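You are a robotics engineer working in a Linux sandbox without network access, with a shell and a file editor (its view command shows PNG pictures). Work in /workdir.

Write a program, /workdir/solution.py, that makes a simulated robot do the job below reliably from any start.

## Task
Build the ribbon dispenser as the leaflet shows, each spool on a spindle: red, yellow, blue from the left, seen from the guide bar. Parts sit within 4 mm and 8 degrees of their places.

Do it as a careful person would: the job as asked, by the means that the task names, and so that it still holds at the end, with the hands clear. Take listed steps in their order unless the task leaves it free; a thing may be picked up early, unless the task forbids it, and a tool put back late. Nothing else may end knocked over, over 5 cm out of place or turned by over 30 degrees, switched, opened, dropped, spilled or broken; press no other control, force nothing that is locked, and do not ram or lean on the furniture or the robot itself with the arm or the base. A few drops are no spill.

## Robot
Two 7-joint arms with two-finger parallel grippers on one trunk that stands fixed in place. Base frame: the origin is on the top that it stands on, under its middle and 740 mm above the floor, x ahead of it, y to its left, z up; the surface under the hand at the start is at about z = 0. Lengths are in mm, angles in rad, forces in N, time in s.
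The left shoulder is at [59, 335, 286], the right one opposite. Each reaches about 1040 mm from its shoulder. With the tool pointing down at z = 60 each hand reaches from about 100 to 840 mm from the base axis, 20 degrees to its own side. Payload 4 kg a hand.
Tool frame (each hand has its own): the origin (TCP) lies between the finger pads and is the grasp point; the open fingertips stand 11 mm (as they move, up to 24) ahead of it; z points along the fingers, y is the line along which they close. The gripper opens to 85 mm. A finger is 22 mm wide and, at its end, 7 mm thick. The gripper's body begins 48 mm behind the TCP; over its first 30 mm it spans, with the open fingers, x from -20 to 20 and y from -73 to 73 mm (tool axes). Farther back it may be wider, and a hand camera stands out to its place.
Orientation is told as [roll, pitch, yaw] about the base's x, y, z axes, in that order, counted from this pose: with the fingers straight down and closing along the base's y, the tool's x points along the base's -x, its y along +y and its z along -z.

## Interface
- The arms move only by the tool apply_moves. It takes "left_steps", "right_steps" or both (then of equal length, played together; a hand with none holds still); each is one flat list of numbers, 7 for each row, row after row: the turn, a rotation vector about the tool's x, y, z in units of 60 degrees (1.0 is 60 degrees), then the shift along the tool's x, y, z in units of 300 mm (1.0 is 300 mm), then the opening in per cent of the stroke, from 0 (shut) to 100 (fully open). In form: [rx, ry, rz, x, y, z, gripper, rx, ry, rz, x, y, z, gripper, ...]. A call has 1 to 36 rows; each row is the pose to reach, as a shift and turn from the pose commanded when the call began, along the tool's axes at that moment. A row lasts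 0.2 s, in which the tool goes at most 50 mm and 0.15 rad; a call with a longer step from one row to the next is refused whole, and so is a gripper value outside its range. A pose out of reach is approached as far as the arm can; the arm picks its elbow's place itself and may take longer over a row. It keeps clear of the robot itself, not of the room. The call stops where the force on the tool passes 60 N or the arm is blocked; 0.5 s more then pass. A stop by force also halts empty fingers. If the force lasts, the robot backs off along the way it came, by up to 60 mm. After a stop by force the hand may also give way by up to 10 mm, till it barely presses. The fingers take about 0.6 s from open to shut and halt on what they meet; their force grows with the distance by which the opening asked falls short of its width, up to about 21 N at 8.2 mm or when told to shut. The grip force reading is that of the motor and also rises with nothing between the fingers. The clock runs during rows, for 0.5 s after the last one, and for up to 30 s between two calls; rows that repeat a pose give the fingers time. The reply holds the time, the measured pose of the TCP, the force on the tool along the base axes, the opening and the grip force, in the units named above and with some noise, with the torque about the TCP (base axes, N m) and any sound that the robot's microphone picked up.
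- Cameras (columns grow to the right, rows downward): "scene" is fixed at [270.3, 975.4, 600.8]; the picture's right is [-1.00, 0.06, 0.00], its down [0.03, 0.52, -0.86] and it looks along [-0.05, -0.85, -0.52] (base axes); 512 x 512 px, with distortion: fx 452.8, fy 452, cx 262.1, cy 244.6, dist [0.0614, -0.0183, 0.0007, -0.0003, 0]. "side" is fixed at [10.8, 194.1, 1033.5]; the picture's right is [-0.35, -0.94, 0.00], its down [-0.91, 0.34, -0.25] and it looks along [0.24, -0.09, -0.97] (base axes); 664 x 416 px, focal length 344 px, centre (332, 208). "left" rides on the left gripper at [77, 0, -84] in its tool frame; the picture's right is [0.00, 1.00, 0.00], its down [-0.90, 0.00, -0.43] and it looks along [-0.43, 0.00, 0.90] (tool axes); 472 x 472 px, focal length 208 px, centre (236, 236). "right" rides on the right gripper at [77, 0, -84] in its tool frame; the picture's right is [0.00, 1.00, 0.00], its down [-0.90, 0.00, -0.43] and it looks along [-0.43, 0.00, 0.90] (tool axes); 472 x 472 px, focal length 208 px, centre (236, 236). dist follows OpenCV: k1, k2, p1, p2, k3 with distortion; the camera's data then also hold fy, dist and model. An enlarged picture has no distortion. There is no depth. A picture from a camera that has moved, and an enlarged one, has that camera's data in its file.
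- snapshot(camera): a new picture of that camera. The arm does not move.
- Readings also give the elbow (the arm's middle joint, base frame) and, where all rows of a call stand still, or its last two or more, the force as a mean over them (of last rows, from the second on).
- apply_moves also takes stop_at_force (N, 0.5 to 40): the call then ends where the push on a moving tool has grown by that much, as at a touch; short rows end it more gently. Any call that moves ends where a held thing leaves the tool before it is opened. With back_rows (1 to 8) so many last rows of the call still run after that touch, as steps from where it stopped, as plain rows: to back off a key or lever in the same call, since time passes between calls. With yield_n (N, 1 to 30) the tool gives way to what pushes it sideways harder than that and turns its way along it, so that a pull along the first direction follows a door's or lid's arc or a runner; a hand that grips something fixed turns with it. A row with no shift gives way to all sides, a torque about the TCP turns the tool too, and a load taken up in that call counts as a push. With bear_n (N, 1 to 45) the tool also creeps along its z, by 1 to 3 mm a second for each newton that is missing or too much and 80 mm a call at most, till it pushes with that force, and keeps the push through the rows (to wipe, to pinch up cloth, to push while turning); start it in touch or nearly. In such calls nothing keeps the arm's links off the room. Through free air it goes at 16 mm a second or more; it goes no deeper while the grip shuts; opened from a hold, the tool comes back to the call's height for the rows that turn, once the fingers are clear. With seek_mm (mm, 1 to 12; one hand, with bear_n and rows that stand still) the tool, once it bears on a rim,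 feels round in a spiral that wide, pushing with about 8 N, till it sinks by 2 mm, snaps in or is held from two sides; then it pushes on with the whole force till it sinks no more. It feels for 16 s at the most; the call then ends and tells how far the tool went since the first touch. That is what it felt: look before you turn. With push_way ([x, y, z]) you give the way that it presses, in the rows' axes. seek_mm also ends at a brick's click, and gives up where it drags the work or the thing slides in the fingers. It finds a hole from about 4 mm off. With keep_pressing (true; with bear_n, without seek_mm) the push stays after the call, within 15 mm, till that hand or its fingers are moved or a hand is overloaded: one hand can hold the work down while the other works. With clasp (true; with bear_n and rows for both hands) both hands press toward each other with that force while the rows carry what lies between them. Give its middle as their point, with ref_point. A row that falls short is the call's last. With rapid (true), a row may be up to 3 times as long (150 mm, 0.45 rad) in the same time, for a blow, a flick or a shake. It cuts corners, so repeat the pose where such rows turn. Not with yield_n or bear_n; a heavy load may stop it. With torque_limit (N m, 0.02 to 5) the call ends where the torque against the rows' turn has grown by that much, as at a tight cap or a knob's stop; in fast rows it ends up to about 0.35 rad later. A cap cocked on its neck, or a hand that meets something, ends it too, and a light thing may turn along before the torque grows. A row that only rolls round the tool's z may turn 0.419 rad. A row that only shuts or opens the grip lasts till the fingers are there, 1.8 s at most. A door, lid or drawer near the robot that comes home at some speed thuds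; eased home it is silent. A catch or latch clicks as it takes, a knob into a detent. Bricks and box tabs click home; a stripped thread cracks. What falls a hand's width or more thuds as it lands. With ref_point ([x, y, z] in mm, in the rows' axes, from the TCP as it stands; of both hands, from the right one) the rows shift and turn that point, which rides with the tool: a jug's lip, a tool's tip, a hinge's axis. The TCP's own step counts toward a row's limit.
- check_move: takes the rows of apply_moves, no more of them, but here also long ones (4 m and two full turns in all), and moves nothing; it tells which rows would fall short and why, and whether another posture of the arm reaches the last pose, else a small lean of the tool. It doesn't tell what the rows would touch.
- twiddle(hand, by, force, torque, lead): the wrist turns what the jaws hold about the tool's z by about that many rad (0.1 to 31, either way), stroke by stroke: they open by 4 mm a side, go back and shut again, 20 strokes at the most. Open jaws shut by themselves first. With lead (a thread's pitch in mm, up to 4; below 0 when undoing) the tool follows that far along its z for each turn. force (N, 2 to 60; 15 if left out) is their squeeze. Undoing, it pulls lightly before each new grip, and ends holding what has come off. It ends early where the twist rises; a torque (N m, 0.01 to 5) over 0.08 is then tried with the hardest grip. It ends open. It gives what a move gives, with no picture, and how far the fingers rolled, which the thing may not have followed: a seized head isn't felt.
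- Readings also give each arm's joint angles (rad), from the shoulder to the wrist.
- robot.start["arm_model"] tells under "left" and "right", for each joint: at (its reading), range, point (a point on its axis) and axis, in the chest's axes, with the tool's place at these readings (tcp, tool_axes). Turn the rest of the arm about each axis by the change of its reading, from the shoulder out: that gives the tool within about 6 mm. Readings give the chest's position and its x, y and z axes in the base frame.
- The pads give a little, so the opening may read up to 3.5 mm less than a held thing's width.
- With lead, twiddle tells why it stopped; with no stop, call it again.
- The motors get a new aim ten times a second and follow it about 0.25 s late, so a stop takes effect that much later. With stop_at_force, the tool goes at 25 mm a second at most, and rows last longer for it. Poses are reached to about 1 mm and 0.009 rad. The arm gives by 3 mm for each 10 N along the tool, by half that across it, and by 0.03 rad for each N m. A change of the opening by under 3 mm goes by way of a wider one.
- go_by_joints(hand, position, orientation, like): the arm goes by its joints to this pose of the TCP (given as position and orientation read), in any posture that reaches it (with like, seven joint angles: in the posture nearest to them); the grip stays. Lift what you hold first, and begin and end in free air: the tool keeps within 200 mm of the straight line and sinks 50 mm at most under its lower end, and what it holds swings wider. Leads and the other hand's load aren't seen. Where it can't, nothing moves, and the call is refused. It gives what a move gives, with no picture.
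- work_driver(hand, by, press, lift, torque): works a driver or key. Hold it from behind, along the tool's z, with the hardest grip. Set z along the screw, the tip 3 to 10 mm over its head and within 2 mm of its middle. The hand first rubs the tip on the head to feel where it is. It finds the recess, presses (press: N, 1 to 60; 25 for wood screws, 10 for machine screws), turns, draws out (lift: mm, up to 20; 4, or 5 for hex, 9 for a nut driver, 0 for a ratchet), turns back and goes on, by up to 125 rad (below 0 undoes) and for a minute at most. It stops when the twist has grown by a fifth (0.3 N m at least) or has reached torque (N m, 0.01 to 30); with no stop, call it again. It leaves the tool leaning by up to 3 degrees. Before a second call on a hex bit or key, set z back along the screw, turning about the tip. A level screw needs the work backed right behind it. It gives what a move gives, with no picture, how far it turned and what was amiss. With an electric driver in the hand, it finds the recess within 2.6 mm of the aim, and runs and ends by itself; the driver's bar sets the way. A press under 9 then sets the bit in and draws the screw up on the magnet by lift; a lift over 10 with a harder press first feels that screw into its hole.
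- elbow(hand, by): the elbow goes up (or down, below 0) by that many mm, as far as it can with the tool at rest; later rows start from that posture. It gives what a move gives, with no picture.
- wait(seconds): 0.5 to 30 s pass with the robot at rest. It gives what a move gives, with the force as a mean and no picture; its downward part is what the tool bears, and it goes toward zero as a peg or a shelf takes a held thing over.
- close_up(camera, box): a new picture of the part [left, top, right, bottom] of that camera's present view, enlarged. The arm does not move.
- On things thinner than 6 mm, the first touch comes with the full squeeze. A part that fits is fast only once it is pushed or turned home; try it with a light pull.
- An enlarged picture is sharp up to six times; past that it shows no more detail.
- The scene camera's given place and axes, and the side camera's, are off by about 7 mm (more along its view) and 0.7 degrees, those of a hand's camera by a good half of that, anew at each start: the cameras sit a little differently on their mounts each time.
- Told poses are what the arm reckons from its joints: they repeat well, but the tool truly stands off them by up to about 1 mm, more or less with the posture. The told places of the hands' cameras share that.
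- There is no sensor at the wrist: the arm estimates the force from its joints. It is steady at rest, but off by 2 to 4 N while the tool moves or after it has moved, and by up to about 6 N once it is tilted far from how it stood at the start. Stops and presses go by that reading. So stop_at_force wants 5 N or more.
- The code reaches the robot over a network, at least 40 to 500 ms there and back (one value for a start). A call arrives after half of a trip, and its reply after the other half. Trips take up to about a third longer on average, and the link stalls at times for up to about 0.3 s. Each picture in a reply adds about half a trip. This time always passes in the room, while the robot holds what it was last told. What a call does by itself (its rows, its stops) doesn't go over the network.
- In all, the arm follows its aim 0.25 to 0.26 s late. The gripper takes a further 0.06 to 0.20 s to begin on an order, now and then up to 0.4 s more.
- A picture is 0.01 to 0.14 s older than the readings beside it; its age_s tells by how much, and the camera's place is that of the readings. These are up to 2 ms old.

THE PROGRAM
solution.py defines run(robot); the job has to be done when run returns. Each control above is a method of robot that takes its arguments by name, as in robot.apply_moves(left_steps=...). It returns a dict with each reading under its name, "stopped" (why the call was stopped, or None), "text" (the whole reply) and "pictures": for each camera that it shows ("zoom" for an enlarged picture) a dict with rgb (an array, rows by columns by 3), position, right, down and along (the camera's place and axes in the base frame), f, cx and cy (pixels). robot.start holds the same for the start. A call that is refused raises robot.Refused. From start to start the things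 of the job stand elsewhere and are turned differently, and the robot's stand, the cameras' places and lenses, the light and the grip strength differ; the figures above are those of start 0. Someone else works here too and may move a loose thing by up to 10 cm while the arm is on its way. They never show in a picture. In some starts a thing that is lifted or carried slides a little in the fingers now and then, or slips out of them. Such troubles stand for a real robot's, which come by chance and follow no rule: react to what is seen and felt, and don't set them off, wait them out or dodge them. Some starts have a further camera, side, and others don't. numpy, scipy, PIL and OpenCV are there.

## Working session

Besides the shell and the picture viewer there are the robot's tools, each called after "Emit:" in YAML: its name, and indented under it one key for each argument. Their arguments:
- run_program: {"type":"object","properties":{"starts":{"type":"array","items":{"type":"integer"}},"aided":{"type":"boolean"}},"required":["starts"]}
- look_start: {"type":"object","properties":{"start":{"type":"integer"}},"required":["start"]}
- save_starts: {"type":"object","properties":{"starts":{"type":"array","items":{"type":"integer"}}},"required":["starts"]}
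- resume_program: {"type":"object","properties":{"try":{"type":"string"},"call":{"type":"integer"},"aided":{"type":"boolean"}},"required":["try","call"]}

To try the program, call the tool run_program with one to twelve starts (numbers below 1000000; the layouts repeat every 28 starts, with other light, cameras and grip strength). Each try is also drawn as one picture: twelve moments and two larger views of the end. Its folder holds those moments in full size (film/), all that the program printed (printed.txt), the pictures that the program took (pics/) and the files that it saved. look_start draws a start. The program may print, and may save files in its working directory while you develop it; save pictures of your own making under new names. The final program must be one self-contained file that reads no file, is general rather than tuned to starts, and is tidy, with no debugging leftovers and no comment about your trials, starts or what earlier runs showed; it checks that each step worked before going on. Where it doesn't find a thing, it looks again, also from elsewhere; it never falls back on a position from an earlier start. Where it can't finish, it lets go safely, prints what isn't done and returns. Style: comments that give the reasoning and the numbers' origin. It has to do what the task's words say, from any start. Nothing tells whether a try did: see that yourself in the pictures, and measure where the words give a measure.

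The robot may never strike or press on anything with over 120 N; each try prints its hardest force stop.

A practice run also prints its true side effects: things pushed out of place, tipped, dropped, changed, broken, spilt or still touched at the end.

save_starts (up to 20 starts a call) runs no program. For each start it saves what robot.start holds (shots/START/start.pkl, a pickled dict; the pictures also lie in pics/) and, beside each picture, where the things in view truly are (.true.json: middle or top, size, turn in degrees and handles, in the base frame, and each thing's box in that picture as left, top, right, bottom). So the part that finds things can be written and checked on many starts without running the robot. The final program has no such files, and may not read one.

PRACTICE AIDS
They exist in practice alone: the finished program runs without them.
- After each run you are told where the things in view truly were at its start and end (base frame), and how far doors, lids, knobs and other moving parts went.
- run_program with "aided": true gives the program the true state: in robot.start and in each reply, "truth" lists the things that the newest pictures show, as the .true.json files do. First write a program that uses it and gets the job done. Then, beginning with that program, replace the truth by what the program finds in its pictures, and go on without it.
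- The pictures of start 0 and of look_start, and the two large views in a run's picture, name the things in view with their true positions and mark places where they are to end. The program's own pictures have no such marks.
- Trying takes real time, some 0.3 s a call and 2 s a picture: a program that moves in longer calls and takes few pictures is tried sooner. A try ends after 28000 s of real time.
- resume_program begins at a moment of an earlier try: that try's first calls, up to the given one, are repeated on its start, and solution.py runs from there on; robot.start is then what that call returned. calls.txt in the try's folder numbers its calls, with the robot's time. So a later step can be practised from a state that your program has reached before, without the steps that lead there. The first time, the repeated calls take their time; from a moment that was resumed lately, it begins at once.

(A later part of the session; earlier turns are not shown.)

```bash
cd /workdir; cat src/70_job.py
```

```text
# ----------------------------------------------------------------------------------------------
# Taking, carrying and letting go.
# ----------------------------------------------------------------------------------------------

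BASE_DOUBT = (3, 3, 1, 0.004, 0.004, 0.03)
SEAT_DOUBT = (1.5, 1.5, 1.5, 0.03, 0.03, 0.03)
TOUCH, BUMP = 8.0, 12.0     # force stops (N), clear of the 2 to 4 N that the reading is off in motion
MOST_SETBACKS = 3           # after so many a load is set down, to be taken anew
CENTRED = 1.6               # a spindle this far off its spool's middle still fits between the cheeks


def spindle_offset(spool):
    return (inverse(spool.pose) @ spool.riders[0].pose)[0, 3]


def is_centred(spool):
    return bool(spool.riders) and abs(spindle_offset(spool)) < CENTRED


class Handler(Workplace):
    def descend(self, hand, path, target, look, **options):
        """Come in along the path to its last corner before target(), with a look at each corner."""
        for corner in path[::-1]:
            goal = shift(*corner) @ target()
            self.step(hand, goal, "coming down", step=20, rest=2, stop_at_force=BUMP, **options)
            hand.way_out.append(goal)
            look()

    def leave(self, hand, path):
        hand.way_out = [shift(*corner) @ hand.aim for corner in path[::-1]]
        self.withdraw(hand)

    def check_spindle(self, hand, spool, seen):
        """Measure the spindle in the spool; `seen` is the spool with its pose in the base frame."""
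        was_centred = is_centred(spool)
        spool.riders[0].pose = spool.pose @ shift(self.stick_out(hand, seen))
        if was_centred and not is_centred(spool):
            raise Trouble(f"the spindle has shifted in the {spool.name}")

    def come_to(self, plan):
        """Stop with the fingers just short of the part. Returns the tool's pose for the grasp."""
        _, hand, part, grasp, way = plan
        tool = inverse(part.pose) @ way.at
        self.go(hand, way.empty_posture)
        self.descend(hand, way.empty, lambda: part.pose @ tool, lambda: self.sight(hand, part),
                     opening=grasp.opening)
        return part.pose @ tool

    def take(self, plan):
        _, hand, part, grasp, way = plan
        note("take", part.name, hand.side, plan.cost, slant_of(way.at) / DEG, grasp.cost)
        hand.failures[grasp] += 0.5         # unless this gets to its end
        at = self.come_to(plan)
        if grasp.plain and part.riders:
            self.check_spindle(hand, part, part)
        self.step(hand, at, f"reaching round the {part.name}", stop_at_force=BUMP)
        hand.grip(0)
        note("width", hand.width, twist_between(at, hand.pose))
        if abs(hand.width - grasp.width) > 4:       # the pads give by up to 3.5 mm
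            hand.grip(grasp.opening)
            raise self.lose(part)
        hand.failures[grasp] -= 0.5
        if abs(part.pose[2, 0]) > 0.5:      # no spindle stays in a bore that is steeper than 30 degrees
            for spindle in part.riders:
                self.lose(spindle)
        self.take_out(part)
        part.pose = at @ inverse(grasp.tool)        # the same place, in the frame that the grasp means
        part.move_to(inverse(hand.pose) @ part.pose)
        hand.load, hand.grasp, hand.setbacks = part, grasp, 0
        self.leave(hand, way.loaded)

    def shove(self, plan, dragging):
        """Push or drag a part that no hold can get at. Where it comes to rest has to be seen."""
        _, hand, part, _, way = plan
        push, *retreat = way.loaded
        note("shove", part.name, hand.side, part.middle, push, slant_of(way.at) / DEG, way.at[:3, 3])
        self.go(hand, way.empty_posture)
        self.descend(hand, [np.zeros(3), *way.empty], lambda: way.at, lambda: None, opening=0)
        if dragging:        # the pads hold on it better than it does on the table
            why = hand.bear([shift(*share * push) @ way.at for share in np.linspace(-0.2, 1, 24).clip(0)], TOUCH)
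        else:
            why = hand.move(shift(*push) @ way.at, step=5, stop_at_force=BUMP)
        note("shoved", dragging, why, hand.force, hand.pose[:3, 3] - way.at[:3, 3])
        part.move_to(shift(*(hand.pose - way.at)[:2, 3]) @ part.pose)
        self.lose(part)
        self.leave(hand, [corner - push for corner in retreat])

    def centre_spindle(self, plan):
        """Pinch the spindle's ends: it slides in its bore sooner than the spool on what it lies on."""
        _, hand, spool, grasp, _ = plan
        note("centre", spool.name, hand.side, spindle_offset(spool), plan.cost)
        spindle, at = spool.riders[0], self.come_to(plan)
        above = hand.aim
        self.step(hand, at, f"reaching round the {spool.name}", stop_at_force=BUMP)
        hand.grip(grasp.width - 8)
        felt = hand.width > grasp.width - 5
        note("pinch", hand.width)
        hand.grip(grasp.opening)
        self.step(hand, above, "drawing back")
        self.sight(hand, spool)
        spindle.pose = spool.pose @ shift((inverse(spool.pose) @ at)[0, 3])
        if not felt:
            raise self.lose(spindle)
        self.withdraw(hand)

    def sight_both(self, hand, anchor):
        """Load and anchor from one place: the camera's errors then cancel between them."""
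        before, again = hand.load.pose, len(hand.way_out) > 1
        hidden = again and hand.load.shape is SPINDLE       # its tip, by then, is behind the spool
        if not (hidden or self.measure_load(hand, known=again)):
            hand.setbacks += MOST_SETBACKS
            raise Trouble(f"the {hand.load.name} does not sit in the fingers as it should")
        moved, turned = apart(before, hand.load.pose)
        if moved > 3 or turned > 3 * DEG:
            raise Trouble(f"the {hand.load.name} has slid in the fingers")
        if anchor is not None:
            self.sight(hand, anchor, BASE_DOUBT)

    def bring(self, hand, anchor, way):
        """Carry the load to just before the way's end. Returns that end in the anchor's frame."""
        seat = inverse(anchor.pose) @ way.at @ hand.load.pose
        self.go(hand, way.loaded_posture)
        self.descend(hand, way.loaded, lambda: anchor.pose @ seat @ inverse(hand.load.pose),
                     lambda: self.sight_both(hand, anchor))
        return seat

    def let_go(self, hand, way):
        part = hand.give_up_load()
        self.put_in(part)
        hand.grip(hand.grasp.release)
        self.leave(hand, way.empty)

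    def spots(self, part, stance):
        """Poses of the part in this stance on the bare table, 25 mm from other things."""
        x, y, _ = np.abs(apply(stance, part.shape.corners)).max(0) + 25
        ground = np.mgrid[-x:x:9j, -y:y:9j, 0:1].reshape(3, -1).T
        places = np.mgrid[-140:211:70, -420:421:70].reshape(2, -1).T
        for place, yaw in itertools.product(sorted(places, key=np.linalg.norm), np.arange(8) * np.pi / 4):
            pose = on_table(*MIDDLE[:2] + place, yaw)
            points = apply(pose, ground)
            if all(thing.distance(points + 5 * UP).min() > 0 for thing in self.others(part)) and self.bare(points):
                yield pose @ stance

    def set_down(self, hand, way, seen):
        """Leave the load at the way's end. It may hang lower than is known, so touch has the last word."""
        note("set down", hand.load.name, seen, (way.at @ hand.load.pose)[:3, 3], slant_of(way.at) / DEG)
        spot, part = way.at @ hand.load.pose, hand.load
        self.go(hand, way.loaded_posture)
        hand.way_out = [hand.aim]
        if seen:
            self.sight_both(hand, None)
        goal = spot @ inverse(part.pose)
        self.step(hand, shift(*way.loaded[-1]) @ goal, "lining up")
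        for corner in [*way.loaded[-2::-1], -(0.7 if seen else 40) * UP]:
            if hand.move(shift(*corner) @ goal, step=10, stop_at_force=TOUCH):
                break
        if hand.dropped():
            raise Trouble(f"the {part.name} has left the fingers")
        self.let_go(hand, way)
        if not (seen and self.measure(hand, part)):
            raise self.lose(part)

    def dump(self, hand):
        """Let a load that hangs nobody knows how sink onto open ground from the upright hand."""
        part, grasp = hand.load, hand.grasp
        part.move_to(inverse(grasp.tool))
        body = np.vstack([apply(part.pose, part.shape.corners), hand_shape(round(grasp.release)).corners])
        for spot in self.spots(part, shift(z=body[:, 2].max()) @ TOOL_DOWN @ part.pose):
            if way := way_to(self.scene, hand, part, spot, grasp, PUT):
                return self.set_down(hand, way, seen=False)
        raise Hopeless(f"there is no place to set the {part.name} down")

    def miss(self, hand, anchor, seat):
        """By how much the load is off its seat, along the anchor's axes."""
        return (inverse(anchor.pose) @ hand.pose @ hand.load.pose)[:3, 3] - seat[:3, 3]

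    def lower(self, hand, seat):
        """Lower the load into its seat in the base, from where it is still free of the rim.

        The clearances are a few tenths of a mm, so where it lands on the rim the hand feels round.
        """
        goal = self.base.pose @ seat @ inverse(hand.load.pose)
        self.step(hand, shift(z=hand.aim[2, 3] - goal[2, 3]) @ goal, "lining up", rest=1)
        why = hand.move(shift(z=-0.7) @ goal, step=5, stop_at_force=TOUCH)
        note("lower", why, self.miss(hand, self.base, seat), hand.force)
        if not hand.dropped() and self.miss(hand, self.base, seat)[2] > 2.5:
            self.measure_load(hand, known=True)     # it may be down already, having slid on the way
        if not hand.dropped() and self.miss(hand, self.base, seat)[2] > 2.5:
            why = hand.bear([hand.aim] * 2, 10, seek_mm=3)
            hand.way_out.append(shift(z=hand.way_out[-1][2, 3] - hand.aim[2, 3]) @ hand.aim)
            note("seek", why, self.miss(hand, self.base, seat), hand.force)
        if hand.dropped() or self.miss(hand, self.base, seat)[2] > 2.5:
            raise Trouble(f"the {hand.load.name} does not go into its place")

    def thread(self, hand, spool, seat, way):
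        """Put the spindle so far into the spool that its weight is in the bore, and let go.

        The spool slides on its rails at a touch, most of all where the spindle lifts it. So the
        spindle goes in a little low, in short stages, with a look at the spool after each.
        """
        start, low = spool.pose, 0.2
        out = start[:3, 0] * np.sign(start[:3, 0] @ way.loaded[0])
        home = start @ frame(seat[:3, :3]) @ inverse(hand.load.pose)

        def pushed():
            return (start[:3, 3] - spool.pose[:3, 3]) @ out

        def to_go():
            return (hand.held()[0].pose[:3, 3] - spool.pose[:3, 3]) @ out

        self.step(hand, shift(*40 * out - low * UP) @ home, "lining up", rest=1)
        while to_go() > 14:
            before = pushed()
            goal = shift(*(max(to_go() - 9.5, 12) - before) * out - low * UP) @ home
            self.step(hand, goal, "threading", step=3, stop_at_force=TOUCH, rest=2)
            if not self.measure(hand, spool, BASE_DOUBT, 10):
                raise self.lose(spool)
            note("thread", to_go(), pushed(), self.miss(hand, spool, np.eye(4)), hand.force)
            if pushed() > 8:
                raise Trouble(f"the spindle does not go into the {spool.name}")
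            low += 0.3 * (pushed() - before > 3)
        spool.riders = [hand.give_up_load()]
        self.put_in(spool.riders[0])
        hand.grip(hand.grasp.release)
        self.step(hand, shift(*(END_HOLD + 3) * out) @ hand.aim, "drawing back", step=10)
        self.push_home(hand, spool, frame(seat[:3, :3]) @ hand.grasp.tool)

    def push_home(self, hand, spool, tool):
        """Push the loose spindle to the middle with shut fingers; `tool` would hold it there."""
        side = np.sign(tool[0, 3])
        hand.grip(0)
        for _ in range(3):
            goal = spool.pose @ shift((END_HOLD + 0.7) * side) @ tool     # 0.7 mm: it tends to go too far
            self.step(hand, goal, "pushing the spindle home", step=3, stop_at_force=TOUCH, rest=2)
            if not self.measure(hand, spool, BASE_DOUBT, 6):
                raise self.lose(spool)
            self.check_spindle(hand, spool, spool)
            if spindle_offset(spool) * side < 1:
                break
        self.withdraw(hand)


# ----------------------------------------------------------------------------------------------
# The job, in the leaflet's order: four cheeks, the red, yellow and blue spool, the guide bar.
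# What to do next follows from where the things are, so after a mishap it simply goes on.
# ----------------------------------------------------------------------------------------------

CHEEK_SEATS = [shift(x, 0, SLOT_FLOOR) for x in SLOT_X]
SEATS = {**{SPOOLS[colour]: shift(x, AXLE_Y, AXLE_Z - BORE_PLAY) for colour, x in BAY_X.items()},
         BAR: shift(0, BAR_Y, BAR_Z)}
# The bar is let go 6 mm deep in the notches, tipped forward: so the hind finger clears the spool.
BAR_RELEASE = shift(0, BAR_Y, 50) @ turn(x=10 * DEG) @ shift(z=9.9)
MOST_OFF, MOST_TILT = 3.0, 6 * DEG      # the task's 4 mm and 8 degrees, less the error of measuring
DETOUR, UNREACHABLE = 10.0, 100.0       # costs of a part that has to be set down on the way, or can't go
MOST_ACTIONS = 70                       # 23 do the job if nothing goes wrong

Goal = collections.namedtuple("Goal", "anchor seats how")


def sits_at(part, pose):
    """Whether the part is within the tolerances of this pose, or of one that is the same to it."""
    off = np.linalg.norm(part.middle - apply(pose, part.shape.middle))
    if part.shape in ROUND:
        tilt = np.arcsin(min(1.0, np.linalg.norm(np.cross(part.pose[:3, 0], pose[:3, 0]))))
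    else:
        tilt = min(apart(part.pose, same)[1] for same in same_poses(part.shape, pose))
    return off < MOST_OFF and tilt < MOST_TILT


class Builder(Handler):
    def __init__(self, robot):
        super().__init__(robot)
        self.free_slots = list(CHEEK_SEATS)
        self.troubles = 0           # in a row
        self.upper_parts = []       # the spools and the bar, in the order in which they go in

    def unplaced(self):
        return [part for part in self.upper_parts
                if part not in self.scene.things or not sits_at(part, self.base.pose @ SEATS[part.shape])]

    def take_stock(self):
        """A cheek in its slot counts as a part of the base from then on."""
        for cheek, seat in itertools.product(self.named("cheek"), self.free_slots):
            if sits_at(cheek, self.base.pose @ seat):
                self.take_out(cheek)
                self.base.shape = self.base.shape.joined([(CHEEK, seat)])
                self.free_slots = [free for free in self.free_slots if free is not seat]
        self.sort_riders()

    def goal(self, shape):
        if shape is CHEEK:
            return Goal(self.base, self.free_slots, PUT)
        if shape is SPINDLE:
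            return Goal(self.unplaced()[0], [np.eye(4)], THREAD)
        return Goal(self.base, [BAR_RELEASE if shape is BAR else SEATS[shape]], PUT)

    def hiding_places(self, thing):
        seats = self.free_slots if thing.shape is CHEEK else [SEATS[thing.shape]] if thing.shape in SEATS else []
        return super().hiding_places(thing) + [self.base.pose @ seat for seat in seats]

    def needs_spindle(self, part):
        return part.shape in SPOOLS.values() and not is_centred(part)

    def due(self):
        """The shape of the part that goes in next."""
        if self.free_slots:
            return CHEEK
        part = self.unplaced()[0]
        return SPINDLE if part.shape in SPOOLS.values() and not part.riders else part.shape

    def ready(self, part):
        return part.shape is self.due() and not self.needs_spindle(part)

    def loose_parts(self):
        unplaced = self.unplaced()
        fixed = [thing for part in self.upper_parts for thing in (part.riders if part in unplaced else part.family())]
        return [thing for thing in self.others(*fixed) if thing.shape in STANCES]

    # ---- planning ----

    def direct_plans(self, parts, goal):
        """(cost, plan, seat) for the parts, shared out over the seats at the least cost in all."""
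        targets = [goal.anchor.pose @ seat for seat in goal.seats]
        plans = [best_plans(self.scene, self.hands, part, targets, goal.how) for part in parts]
        costs = np.array([[DETOUR if plan is None else plan.cost for plan in row] for row in plans])
        pairs = sorted(zip(*linear_sum_assignment(costs)), key=lambda pair: costs[pair])
        return [(costs[row, column], plans[row][column], goal.seats[column]) for row, column in pairs]

    def spindle_plan(self, spool, pose):
        """A plan to bring a spindle into the spool at this pose, or to centre the one in it; or None."""
        if not spool.riders:
            return next(holds(self.scene, self.hands, Thing("spindle", SPINDLE, pose), pose, THREAD), None)
        offset = spindle_offset(spool)
        pose = pose @ shift(offset - np.clip(offset, -15, 15))      # the jaws span no more: it takes two goes
        ways = [(hand, best_way(self.scene, hand, spool, pose, CENTRING, TAKE)) for hand in self.hands]
        plans = [Plan(way.cost, hand, spool, CENTRING, way) for hand, way in ways if way]
        return min(plans, key=lambda plan: plan.cost, default=None)

    def onward(self, part, level):
        """Hands and grasps that can bring the part on from this stance: to a better one, or to its place."""
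        if level:
            return [(hand, grasp) for grasp in GRASPS[part.shape] if grasp.level < level for hand in self.hands]
        anchor, seats, how = self.goal(part.shape)
        return [(plan.hand, plan.grasp) for seat in seats for plan in itertools.islice(
            holds(self.scene, self.hands, part, anchor.pose @ seat, how), 12)]

    def way_to_spot(self, hand, part, grasp, anywhere=False):
        """The way to leave the part where it can be taken up for its next step, or None."""
        onward = None if anywhere or grasp.level is None else self.onward(part, grasp.level)
        if grasp.level is None or onward == []:
            return None
        spots = itertools.islice(self.spots(part, STANCES[part.shape][grasp.level]), 150)
        for spot in itertools.chain([] if grasp.level else self.rest_seats(part), spots):
            way = best_way(self.scene, hand, part, spot, grasp, PUT)
            if way is not None and (anywhere or (
                    any(best_way(self.scene, taker, part, spot, hold, TAKE) for taker, hold in onward)
                    and (grasp.level or not self.needs_spindle(part) or self.spindle_plan(part, spot)))):
                return way
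        return None

    def choose_front(self):
        """Both long sides of the base are alike, so the front is the one that suits the hands best."""
        def cost_of(parts):
            goal = self.goal(parts[0].shape)
            return sum(cost if plan or any(holds(self.scene, self.hands, parts[0], self.base.pose @ seat, PUT))
                       else UNREACHABLE for cost, plan, seat in self.direct_plans(parts, goal))

        def cost(pose):
            things, self.base.pose = self.scene.things, pose
            total = cost_of(self.named("cheek"))
            self.scene.things = self.others(*self.named("cheek"))
            self.base.shape = BASE.joined([(CHEEK, seat) for seat in CHEEK_SEATS])
            total += sum(cost_of([part]) for part in self.upper_parts)
            self.scene.things, self.base.shape = things, BASE
            note("front", total)
            return total

        self.base.pose = min([self.base.pose @ turn(z=flip) for flip in FLIPS], key=cost)

    # ---- the actions ----

    def fetch(self):
        """Take the part that is due, so that it can go straight to its place if that is possible.

        Before it comes what has fallen onto the base, or a spool that is awkward to get a spindle into.
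        """
        loose = self.loose_parts()
        parts = [part for part in loose if carries(self.base, part)
                 or self.base.distance(apply(part.pose, part.shape.filling), 3).min() < 3]
        if not (parts or self.free_slots) and self.needs_spindle(spool := self.unplaced()[0]):
            plan = self.spindle_plan(spool, spool.pose)
            if plan is not None and spool.riders:
                return self.centre_spindle(plan)
            parts = [spool] * (plan is None)
        parts = parts or [part for part in loose if part.shape is self.due()]
        if ready := [part for part in parts if self.ready(part)]:
            _, plan, seat = self.direct_plans(ready, self.goal(ready[0].shape))[0]
            if plan is not None:
                self.free_slots.sort(key=lambda free: free is not seat)
                return self.take(plan)
        for anywhere, part in itertools.product((False, True), parts):
            for plan in itertools.islice(holds(self.scene, self.hands, part, part.pose, TAKE), 4):
                if self.way_to_spot(plan.hand, part, plan.grasp, anywhere):
                    return self.take(plan)
        for part in parts:
            if found := shove_plan(self.scene, self.hands, part, self.troubles):
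                return self.shove(*found)
        if self.troubles < 3:       # it may not quite lie as it seemed to
            raise self.lose(parts[0])
        raise Hopeless(f"no hand can bring the {parts[0].name} to its place")

    def put_aside(self, hand, anywhere=False):
        """Set the load down, to be taken anew."""
        hand.setbacks += 1
        if hand.setbacks <= 2 * MOST_SETBACKS and self.measure_load(hand, known=False):
            for anywhere in sorted({anywhere, True}):
                if way := self.way_to_spot(hand, hand.load, hand.grasp.as_held(hand.load), anywhere):
                    return self.set_down(hand, way, seen=True)
        return self.dump(hand)

    def deliver(self, hand):
        """Bring the load to its place; if that can't be done as it is held, set it down."""
        part, grasp = hand.load, hand.grasp.as_held(hand.load)
        anchor, seats, how = self.goal(part.shape)
        ways = (best_way(self.scene, hand, part, anchor.pose @ seat, grasp, how) for seat in seats)
        hopeful = grasp.plain and self.ready(part) and hand.setbacks < MOST_SETBACKS
        way = next(filter(None, ways), None) if hopeful else None
        if way is None:
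            hand.failures[hand.grasp] += hand.setbacks / MOST_SETBACKS
            return self.put_aside(hand)
        hand.setbacks += 1      # unless this gets to its end
        seat = self.bring(hand, anchor, way)
        if how == THREAD:
            return self.thread(hand, anchor, seat, way)
        if part.riders:
            # The spindle has 0.9 mm of play between the cheeks' ribs, the spool 2 mm between the cheeks.
            self.check_spindle(hand, part, hand.held()[0])
            seat = seat @ shift(-np.clip(spindle_offset(part), -1.2, 1.2))
        self.lower(hand, seat)
        self.let_go(hand, way)
        self.confirm(hand, part, seat if part.shape is CHEEK else SEATS[part.shape])

    def confirm(self, hand, part, seat):
        """Look whether the part that was let go shows in its seat."""
        hand.move(hand.aim, rest=1)
        part.move_to(min(same_poses(part.shape, self.base.pose @ seat), key=lambda pose: apart(pose, part.pose)[1]))
        self.base.riders.append(part)
        view = hand.look(np.vstack([part.bounds(8), self.base.bounds()]))
        self.measure(hand, self.base, BASE_DOUBT, view=view)
        fit = fit_edges(part.shape, part.pose, [view], (0.5, 0.5, 0.2, 0.01, 0.01, 0.01), self.others(part))
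        note("seated", part.name, round(fit.support, 2), fit.count, twist_between(part.pose, fit.pose) * (1, 1, 1, 1e3, 1e3, 1e3))
        if fit.support < 0.75:
            raise self.lose(part)
        hand.failures.clear()
        hand.other.failures.clear()

    def inspect(self):
        """Measure every part from three sides, with the hand clear of the dispenser."""
        views = self.look_down_on(self.base.middle, 220, self.base)
        fit = fit_edges(self.base.shape, self.base.pose, views, BASE_DOUBT, self.others(self.base), slide_twists(5, 0.04))
        note("inspect base", round(fit.support, 2), fit.count)
        if fit.support < GOOD_SUPPORT:
            raise self.lose(self.base)
        self.base.move_to(fit.pose)
        cheeks = [Thing("cheek", CHEEK, self.base.pose @ seat) for seat in CHEEK_SEATS]
        parts = [Thing("base", BASE, self.base.pose), *cheeks, *self.upper_parts]
        for part in parts[1:]:
            pose = part.pose
            others = [other for other in parts if other is not part]
            # Its seat is the likeliest; but it may stand higher, or with an end up on a cheek (14 mm).
            seated = fit_edges(part.shape, pose, views, SEAT_DOUBT, others)
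            raised = [fit_edges(part.shape, shift(z=height) @ pose @ turn(y=rise / 84), views, SEAT_DOUBT, others,
                                np.diag([2, 2, 3, 0, 0, 0])[:3]) for height, rise in ((5, 0), (7, 7), (7, -7))]
            fit = max([seated, *raised], key=lambda fit: fit.support + 0.03 * (fit is seated))
            part.move_to(fit.pose)
            note("inspect", part.name, round(fit.support, 2), fit.count, twist_between(pose, fit.pose) * (1, 1, 1, 1e3, 1e3, 1e3))
            if part in cheeks and not (fit.support > GOOD_SUPPORT and sits_at(part, pose)):
                raise Hopeless("a cheek does not sit right in its slot")
            if fit.support < GOOD_SUPPORT:
                raise self.lose(part)

    def recover(self):
        for hand in self.hands:
            if hand.dropped():
                self.missing.append(hand.give_up_load())
                hand.grip(hand.grasp.release)
            self.withdraw(hand)

    def act(self):
        """Do what comes next. Returns whether the dispenser is finished."""
        self.recover()
        if self.missing:
            self.look_again(self.missing[0].middle)
        elif self.troubles > 1:     # something may stand where it is not known to
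            self.look_again(min(self.hands, key=Hand.parked).pose[:3, 3])
        self.take_stock()
        if self.holder():
            self.deliver(self.holder())
        elif self.free_slots or self.unplaced():
            self.fetch()
        else:
            self.inspect()
            return not self.unplaced()
        return False

    def build(self):
        self.survey()
        self.upper_parts = [self.named(name)[0] for name in [*(f"{colour} spool" for colour in BAY_X), "bar"]]
        self.choose_front()
        for _ in range(MOST_ACTIONS):
            try:
                if self.act():
                    return
                self.troubles = 0
            except Trouble as trouble:
                self.troubles += 1
                note("TROUBLE", trouble)
                print(f"Trouble: {trouble}.")
        raise Hopeless("too much went wrong")

    def wind_up(self):
        """Get the hands out from between the things, and leave a load on something firm."""
        with contextlib.suppress(Trouble, Hopeless):
            self.recover()
            if hand := self.holder():
                self.put_aside(hand, anywhere=True)
        if hand := self.holder():
            above = hand.aim
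            hand.move(shift(z=-above[2, 3]) @ above, stop_at_force=TOUCH)
            hand.give_up_load()
            hand.grip(hand.grasp.release)
            hand.move(above)

    def not_done(self):
        if not self.upper_parts:
            return "nothing is built"
        names = [f"{len(self.free_slots)} of the cheeks"] * bool(self.free_slots)
        names += [f"the {part.name}" for part in self.unplaced()]
        return "not in place: " + (", ".join(names) or "nothing that was seen")


def run(robot):
    builder = Builder(robot)
    try:
        builder.build()
        print("The dispenser is built.")
    except (Trouble, Hopeless) as trouble:
        note("END", trouble)
        builder.wind_up()
        print(f"Not finished, as {trouble}; {builder.not_done()}.")
```

```bash
cd /workdir; cat src/05_dev.py src/10_geom.py src/20_shapes.py
```

```text
import collections
WHY=collections.deque(maxlen=2000); NOTES=[]; FINDS=[]; VERBOSE=[False]
def note(*a):
    import numpy as np
    f=lambda x: np.array2string(np.asarray(x,float),precision=2,suppress_small=True,max_line_width=200) if isinstance(x,(np.ndarray,float,np.floating)) else str(x)
    line=' '.join(f(x) for x in a)
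    try: line='[%d] '%len(_REC[0].log)+line
    except Exception: pass
    NOTES.append(line)
    if VERBOSE[0]: print(line)
def note_find(score,fit): FINDS.append((round(float(score),2),round(float(fit.support),2),fit.count,fit.pose))
import collections
import contextlib
import copy
import functools
import itertools

import cv2
import numpy as np
from scipy.ndimage import gaussian_filter1d, maximum_filter, maximum_filter1d
from scipy.optimize import least_squares, linear_sum_assignment
from scipy.sparse.csgraph import dijkstra
from scipy.spatial import ConvexHull, cKDTree
from scipy.spatial.distance import cdist
from scipy.spatial.transform import Rotation

# ----------------------------------------------------------------------------------------------
# Rigid poses: 4 x 4 matrices, lengths in mm.
# ----------------------------------------------------------------------------------------------

DEG = np.pi / 180
UP = np.array([0.0, 0.0, 1.0])


def frame(rotation=None, origin=(0, 0, 0)):
    pose = np.eye(4)
    if rotation is not None:
        pose[:3, :3] = rotation
    pose[:3, 3] = origin
    return pose


def shift(x=0.0, y=0.0, z=0.0):
    return frame(None, (x, y, z))


def turn(x=0.0, y=0.0, z=0.0):
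    """The pose that turns by this rotation vector."""
    return frame(cv2.Rodrigues(np.array([x, y, z], float))[0])


def inverse(pose):
    return frame(pose[:3, :3].T, -pose[:3, :3].T @ pose[:3, 3])


def apply(pose, points):
    return np.asarray(points, float) @ pose[:3, :3].T + pose[:3, 3]


def rotation_vector(rotation):
    return Rotation.from_matrix(rotation[:3, :3]).as_rotvec()


def nudged(pose, twist):
    """The pose shifted by twist[:3] and turned about its own origin by twist[3:], in outer axes."""
    return frame(turn(*twist[3:])[:3, :3] @ pose[:3, :3], pose[:3, 3] + twist[:3])


def twist_between(start, end):
    """The twist with which nudged() takes start to end."""
    return np.r_[end[:3, 3] - start[:3, 3], rotation_vector(end[:3, :3] @ start[:3, :3].T)]


def apart(a, b):
    """Distance (mm) and angle (rad) between two poses."""
    twist = twist_between(a, b)
    return np.linalg.norm(twist[:3]), np.linalg.norm(twist[3:])


def unit(vector):
    return vector / np.maximum(np.linalg.norm(vector, axis=-1, keepdims=True), 1e-9)


def thinned(points, cell):
    """One point out of each cube of this size."""
    return points[np.unique(np.floor(points / cell), axis=0, return_index=True)[1]]


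def heading(pose):
    return np.arctan2(pose[1, 0], pose[0, 0])


def on_table(x, y, yaw, z=0.0):
    return shift(x, y, z) @ turn(z=yaw)


# ----------------------------------------------------------------------------------------------
# The things. Sizes were measured on enlarged pictures of the parts. Every part's x axis runs
# along the dispenser, y from the guide bar to the back and z up, so that in the finished
# dispenser all parts have the axes of the base.
# ----------------------------------------------------------------------------------------------

SLOT_X = (-72.0, -24.0, 24.0, 72.0)     # slots are 14.5 x 84.5 for cheeks of 14 x 84
SLOT_FLOOR, BASE_TOP = 10.0, 22.0
BAY_X = {"red": -48.0, "yellow": 0.0, "blue": 48.0}     # left to right, seen from the bar (-y)
AXLE_Y, AXLE_Z = 12.0, 68.0             # a spindle lying on the floors of the cheeks' pockets
BORE_PLAY = 0.5                         # a spool's bore is 13 wide, a spindle 12
BAR_Y, BAR_Z = -31.0, 52.0              # the bar's middle, on the floors of the front notches
SPOOL_SEATS, SPOOL_SEAT_Z = (-88.0, 0.0, 88.0), 38.0
SPINDLE_SEATS, SPINDLE_SEAT_Z = (-45.0, 0.0, 45.0), 20.0


def box_corners(low, high):
    return np.array(list(itertools.product(*zip(low, high))), float)


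class Shape:
    """Convex solids (what hides and collides) and edges (what shows in a picture)."""

    def __init__(self, colour=None):
        self.colour, self.core = colour, self       # the core is the part of it that has this colour
        self.pieces, self.tints, self.solids, self.corners = [], [], [], np.zeros((0, 3))
        self.lines, self.rings, self.drums = [], [], []

    def solid(self, corners, tint=None):
        corners = np.array(corners, float)
        self.pieces.append(corners)
        self.tints.append(tint or self.colour)
        self.solids.append(np.unique(ConvexHull(corners).equations.round(5), axis=0))
        self.corners = np.vstack([self.corners, corners])

    def path(self, points, closed=True):
        points = np.array(points, float)
        self.lines += list(zip(points, np.roll(points, -1, 0)))[:None if closed else -1]

    def block(self, low, high):
        self.solid(box_corners(low, high))

    def box(self, low, high):
        self.block(low, high)
        pairs = itertools.combinations(box_corners(low, high), 2)
        self.lines += [(a, b) for a, b in pairs if (a != b).sum() == 1]

    def slab(self, x0, x1, profile, tint=None):
        self.solid([(x, y, z) for x in (x0, x1) for y, z in profile], tint)

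    def drum(self, radius, x0, x1, outline=True, tint=None):
        angle = np.arange(20) * np.pi / 10
        self.slab(x0, x1, radius * np.c_[np.cos(angle), np.sin(angle)], tint)
        if outline:
            self.drums.append((radius, x0, x1))

    def joined(self, others):
        """This shape with the solids and straight edges of others, as (shape, pose), added."""
        whole = Shape(self.colour)
        whole.core = self.core
        for shape, pose in [(self, np.eye(4)), *others]:
            for corners, tint in zip(shape.pieces, shape.tints):
                whole.solid(apply(pose, corners), tint)
            whole.lines += [tuple(apply(pose, line)) for line in shape.lines]
        return whole

    def middle(self):
        return (self.corners.min(0) + self.corners.max(0)) / 2

    def middle_of(self, pose):
        return pose @ shift(*self.middle)

    def radius(self):
        return np.linalg.norm(self.corners - self.middle, axis=1).max()

    def filling(self):
        """Points spread evenly through the inside, its outer skin included."""
        low, high = self.corners.min(0) + 0.3, self.corners.max(0) - 0.3
        step = max(3.0, self.radius / 12)
        axes = [np.linspace(a, b, int((b - a) / step) + 2) for a, b in zip(low, high)]
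        points = np.stack(np.meshgrid(*axes), -1).reshape(-1, 3)
        return points[self.distance(points) < 0]

    def sparse_filling(self):
        return np.vstack([thinned(self.filling, 8), thinned(self.corners, 8)])

    def distance(self, points, most=np.inf):
        """Signed distance, up to `most`; beside a corner it comes out too small, which is the safe side."""
        result = np.full(points.shape[:-1], float(most))
        near = np.all(np.abs(points - self.middle) < self.corners.max(0) - self.middle + most, axis=-1)
        if near.any():
            close = points[near].T
            result[near] = np.min([(s[:, :3] @ close + s[:, 3:]).max(0) for s in self.solids], axis=0)
        return result

    def hides(self, points, eye, inset=0.3):
        """Which of the points a solid hides from the eye. The inset spares the shape's own skin."""
        hidden = np.zeros(len(points), bool)
        for planes in self.solids:
            rate = (eye - points) @ planes[:, :3].T
            rate[np.abs(rate) < 1e-9] = 1e-9
            cross = -(points @ planes[:, :3].T + planes[:, 3] + inset) / rate
            hidden |= np.where(rate < 0, cross, 0).max(1) < np.where(rate > 0, cross, 1).min(1)
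        return hidden

    def edge_points(self, eye, step):
        """Points and directions along the edges and, for this eye, the outlines of round parts."""
        lines = list(self.lines)
        for radius, x0, x1 in self.drums:
            toward = np.arctan2(eye[2], eye[1])
            half = np.arccos(min(1.0, radius / (np.hypot(eye[1], eye[2]) + 1e-9)))
            for angle in (toward - half, toward + half):
                y, z = radius * np.cos(angle), radius * np.sin(angle)
                lines.append((np.array([x0, y, z]), np.array([x1, y, z])))
        starts, ends = np.array(lines).transpose(1, 0, 2)
        counts = np.maximum(1, np.linalg.norm(ends - starts, axis=1) / step).astype(int)
        which = np.repeat(np.arange(len(lines)), counts)
        share = np.concatenate([np.arange(1, n + 1) / (n + 1) for n in counts])
        points = [starts[which] + (ends - starts)[which] * share[:, None]]
        along = [unit(ends - starts)[which]]
        for radius, x in self.rings:
            angle = np.linspace(0, 2 * np.pi, max(8, int(2 * np.pi * radius / step)), endpoint=False)
            points.append(np.c_[0 * angle + x, radius * np.cos(angle), radius * np.sin(angle)])
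            along.append(np.c_[0 * angle, -np.sin(angle), np.cos(angle)])
        return np.vstack(points), np.vstack(along)


def base_shape():
    shape = Shape("walnut")
    for z, side in itertools.product((0, BASE_TOP), (-1, 1)):   # the rounded corners are left out
        shape.path([(-89, side * 56, z), (89, side * 56, z)], False)
        shape.path([(side * 96, -49, z), (side * 96, 49, z)], False)
    for x, z in itertools.product(SLOT_X, (SLOT_FLOOR, BASE_TOP)):
        shape.path([(x + a * 7.25, b * 42.25, z) for a, b in ((-1, -1), (1, -1), (1, 1), (-1, 1))])
    shape.block((-96, -56, 0), (96, 56, SLOT_FLOOR))
    shape.block((-96, -56, 0), (96, -42.25, BASE_TOP))
    shape.block((-96, 42.25, 0), (96, 56, BASE_TOP))
    for x0, x1 in zip(np.r_[-96, np.add(SLOT_X, 7.25)], np.r_[np.add(SLOT_X, -7.25), 96]):
        shape.block((x0, -56, 0), (x1, 56, BASE_TOP))
    return shape


def cheek_shape():
    """Origin under the middle of the foot. A 3.2 mm rib parts the two spindle pockets."""
    shape = Shape("white")
    back = [(42, 0), (42, 60), (32, 74)]
    pocket = [(21.4, 74), (18.4, 68), (18.4, 52), (5.6, 52), (5.6, 68), (2.6, 74)]
    slope = [(-8, 74), (-21, 46)]
    notch = [(-25.1, 46), (-26.6, 43.5), (-26.6, 32), (-35.4, 32), (-35.4, 43.5), (-36.9, 46)]
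    front = [(-42, 46), (-42, 0)]
    for y, z in back + slope + notch + front:
        shape.path([(-7, y, z), (7, y, z)], False)
    for side in (-1, 1):
        shape.path([(side * 7, y, z) for y, z in back + pocket + slope + notch + front])
        shape.path([(side * 1.6, y, z) for y, z in pocket])
        for y, z in pocket:
            shape.path([(side * 1.6, y, z), (side * 7, y, z)], False)
    shape.block((-7, -42, 0), (7, 42, 32))
    shape.block((-7, -18, 0), (7, 42, 52))
    shape.block((-1.6, -8, 0), (1.6, 32, 74))
    shape.slab(-7, 7, [(-35.4, 0)] + notch[4:] + front)
    shape.slab(-7, 7, [(-26.6, 0), (0, 0), (0, 46)] + notch[:2])
    shape.slab(-7, 7, [(-21, 0), (5.6, 0)] + pocket[4:] + slope)
    shape.slab(-7, 7, [(18.4, 0)] + back + pocket[:2])
    return shape


def spool_shape(colour):
    shape = Shape(colour)
    shape.drum(26.5, -12.5, 12.5)
    for side in (-1, 1):
        shape.drum(28, side * 12.5, side * 15, tint="white")
        shape.rings += [(28, side * 12.5), (26.5, side * 12.5)]
        shape.rings += [(radius, side * 15) for radius in (28, 23, 11, 6.75)]
    return shape


def spindle_shape():
    shape = Shape("steel")
    shape.drum(6, -20, 20)
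    shape.drum(4.5, -21.5, 21.5, outline=False)
    shape.rings += [(6, -20), (6, 20), (4.5, -21.5), (4.5, 21.5)]
    return shape


def bar_shape():
    shape = Shape("brass")
    shape.box((-80.4, -3.8, -9.9), (80.4, 3.8, 9.9))
    shape.box((-87, -8.8, -9.9), (-80.4, 8.8, 9.9))
    shape.box((80.4, -8.8, -9.9), (87, 8.8, 9.9))
    return shape


def rest_shape(half_size, seats, rail_y, top):
    """A board with two 5 mm rails across it for each seat; x is along the seated part's axis."""
    shape = Shape("beech")
    x, y, z = half_size
    shape.box((-x, -y, 0), (x, y, z))
    for seat, side in itertools.product(seats, (-1, 1)):
        shape.box((-x, seat + side * rail_y - 2.5, z), (x, seat + side * rail_y + 2.5, top))
    return shape


def leaflet_shape():
    """The leaning board, facing -y, with the wedge that its prop fills."""
    shape = Shape("print")
    shape.path([(-210, -96, 4), (210, -96, 4), (210, 69, 265), (-210, 69, 265)])
    shape.slab(-210, 210, [(-96, 0), (-96, 4), (69, 265), (72, 263), (97, 0)])
    return shape


def mast_shape():
    """The trunk's mast between the arms, in the base frame: foot, bracket and leaning pole."""
    shape = Shape()
    angle = np.arange(12) * np.pi / 6
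    ring = np.c_[np.cos(angle), np.sin(angle), 0 * angle]
    shape.solid(np.vstack([48 * ring, 48 * ring + 55 * UP, 36 * ring + 88 * UP]))
    shape.block((-140, -24, 80), (73, 24, 114))
    shape.solid(np.vstack([24 * ring + (-17, 0, 95), 24 * ring + (-190, 0, 1000)]))
    return shape


BASE, CHEEK, SPINDLE, BAR = base_shape(), cheek_shape(), spindle_shape(), bar_shape()
SPOOLS = {colour: spool_shape(colour) for colour in BAY_X}
SPOOL_REST = rest_shape((35, 120, 10), SPOOL_SEATS, 20.5, 15)
SPINDLE_REST = rest_shape((13, 65, 14), SPINDLE_SEATS, 9.5, 19)
LEAFLET = leaflet_shape()
ROUND = (SPINDLE, *SPOOLS.values())
CARRIERS = (BASE, SPOOL_REST, SPINDLE_REST)


def resting(shape, **rotation):
    """The shape after this turn, on the table, with its middle over the origin."""
    pose = turn(**rotation) @ shift(*-shape.middle)
    return shift(z=-apply(pose, shape.corners)[:, 2].min()) @ pose


# How a part can rest on the bare table. The first is the way it is wanted; from each of the
# others one pick and place, with the hand leaning, leads to an earlier one.
STANCES = {
    CHEEK: [np.eye(4), *(resting(CHEEK, **{axis: side * np.pi / 2}) for axis in "xy" for side in (-1, 1))],
    BAR: [resting(BAR), resting(BAR, y=np.pi / 2), resting(BAR, x=np.pi / 2)],
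    **{shape: [resting(shape), resting(shape, y=np.pi / 2)] for shape in ROUND},
}


def levelled(pose):
    """A round part's pose, rolled about its axis until its z points up as far as it can."""
    return pose @ turn(x=np.arctan2(-pose[2, 1], pose[2, 2]))


def looks_alike(shape, pose, other, tolerance):
    """Whether the shape fills the same space at both poses, to this many mm."""
    return shape.distance(apply(inverse(other) @ pose, shape.corners)).max() < tolerance


class Thing:
    def __init__(self, name, shape, pose):
        self.name, self.shape, self.pose = name, shape, pose
        self.riders = []        # things that lie on it or in it

    def family(self):
        return [self, *(thing for rider in self.riders for thing in rider.family())]

    def move_to(self, pose):
        for rider in self.riders:
            rider.move_to(pose @ inverse(self.pose) @ rider.pose)
        self.pose = pose

    @property
    def middle(self):
        return apply(self.pose, self.shape.middle)

    def bounds(self, spare=0.0):
        """The corners of a box round it."""
        corners = self.shape.corners
        return apply(self.pose, box_corners(corners.min(0) - spare, corners.max(0) + spare))

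    def distance(self, points, most=np.inf):
        return self.shape.distance(apply(inverse(self.pose), points), most)

    def hides(self, points, eye, inset=0.3):
        back = inverse(self.pose)
        return self.shape.hides(apply(back, points), apply(back, eye), inset)


MAST = Thing("mast", mast_shape(), np.eye(4))


# ----------------------------------------------------------------------------------------------
# The hand, in its tool frame, measured on pictures taken by the other hand.
# ----------------------------------------------------------------------------------------------

STROKE = 85.0
PAD_HALF_WIDTH = 11.0


def tip_ahead(width):
    """How far the fingertips stand ahead of the TCP: they swing on 57 mm links."""
    return 11.0 + np.sqrt(57.0 ** 2 - (width / 2 - 5.0) ** 2) - np.sqrt(57.0 ** 2 - 37.5 ** 2)


@functools.lru_cache(maxsize=None)
def hand_shape(width):
    """The fingers at this opening and the palm. The camera and the wrist are balls of the arm."""
    shape = Shape()
    gap, tip = width / 2, tip_ahead(width)
    elbow = 68.5 + 5.5 * np.sin(width / STROKE * 2.2)       # the outer link's upper joint
    for side in (-1, 1):
        def link(half, profile):
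            shape.slab(-half, half, [(side * y, z) for y, z in profile])
        link(PAD_HALF_WIDTH, itertools.product((gap, gap + 7), (tip, tip - 38)))
        link(8, [(gap + 7, tip - 6), (gap + 12, tip - 6), (gap + 14, tip - 11),
                 (gap + 14, tip - 40), (gap + 7, tip - 40)])
        link(15, [(gap + 1, tip - 38), (gap + 14, tip - 37), (gap + 28, tip - 41),
                  (gap + 36, tip - 46), (gap + 30, tip - 57), (gap + 1, tip - 50)])
        link(15, [(gap + 36, tip - 46), (gap + 22, tip - 54), (elbow - 14, -88),
                  (elbow, -80), (elbow, -66)])
        link(19.5, [(gap + 1, tip - 52), (gap + 14, tip - 52), (19, -88), (6, -82)])
    shape.solid([(x * side, y * end, z) for side in (-1, 1) for end in (-1, 1)
                 for x, y, z in ((7, 18, -48), (19.5, 24, -54), (19.5, 40, -72), (19.5, 40, -100))])
    return shape


@functools.lru_cache(maxsize=None)
def hand_points(width):
    """Points on the hand: close together on the fingers' ends, sparse farther back."""
    gap, tip = width / 2, tip_ahead(width)
    points = [hand_shape(width).corners, hand_shape(width).filling]
    for side in (-1, 1):
        for half, y0, y1, lowest in ((PAD_HALF_WIDTH, 0, 7, 0), (8, 7, 14, 9)):
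            grid = np.meshgrid(np.linspace(-half, half, 6), side * (gap + np.linspace(y0, y1, 3)),
                               tip - np.linspace(lowest, 38, 10))
            points.append(np.stack(grid, -1).reshape(-1, 3))
    return np.vstack(points)



@functools.lru_cache(maxsize=None)
def sparse_hand_points(width):
    return thinned(hand_points(width), 14)
```

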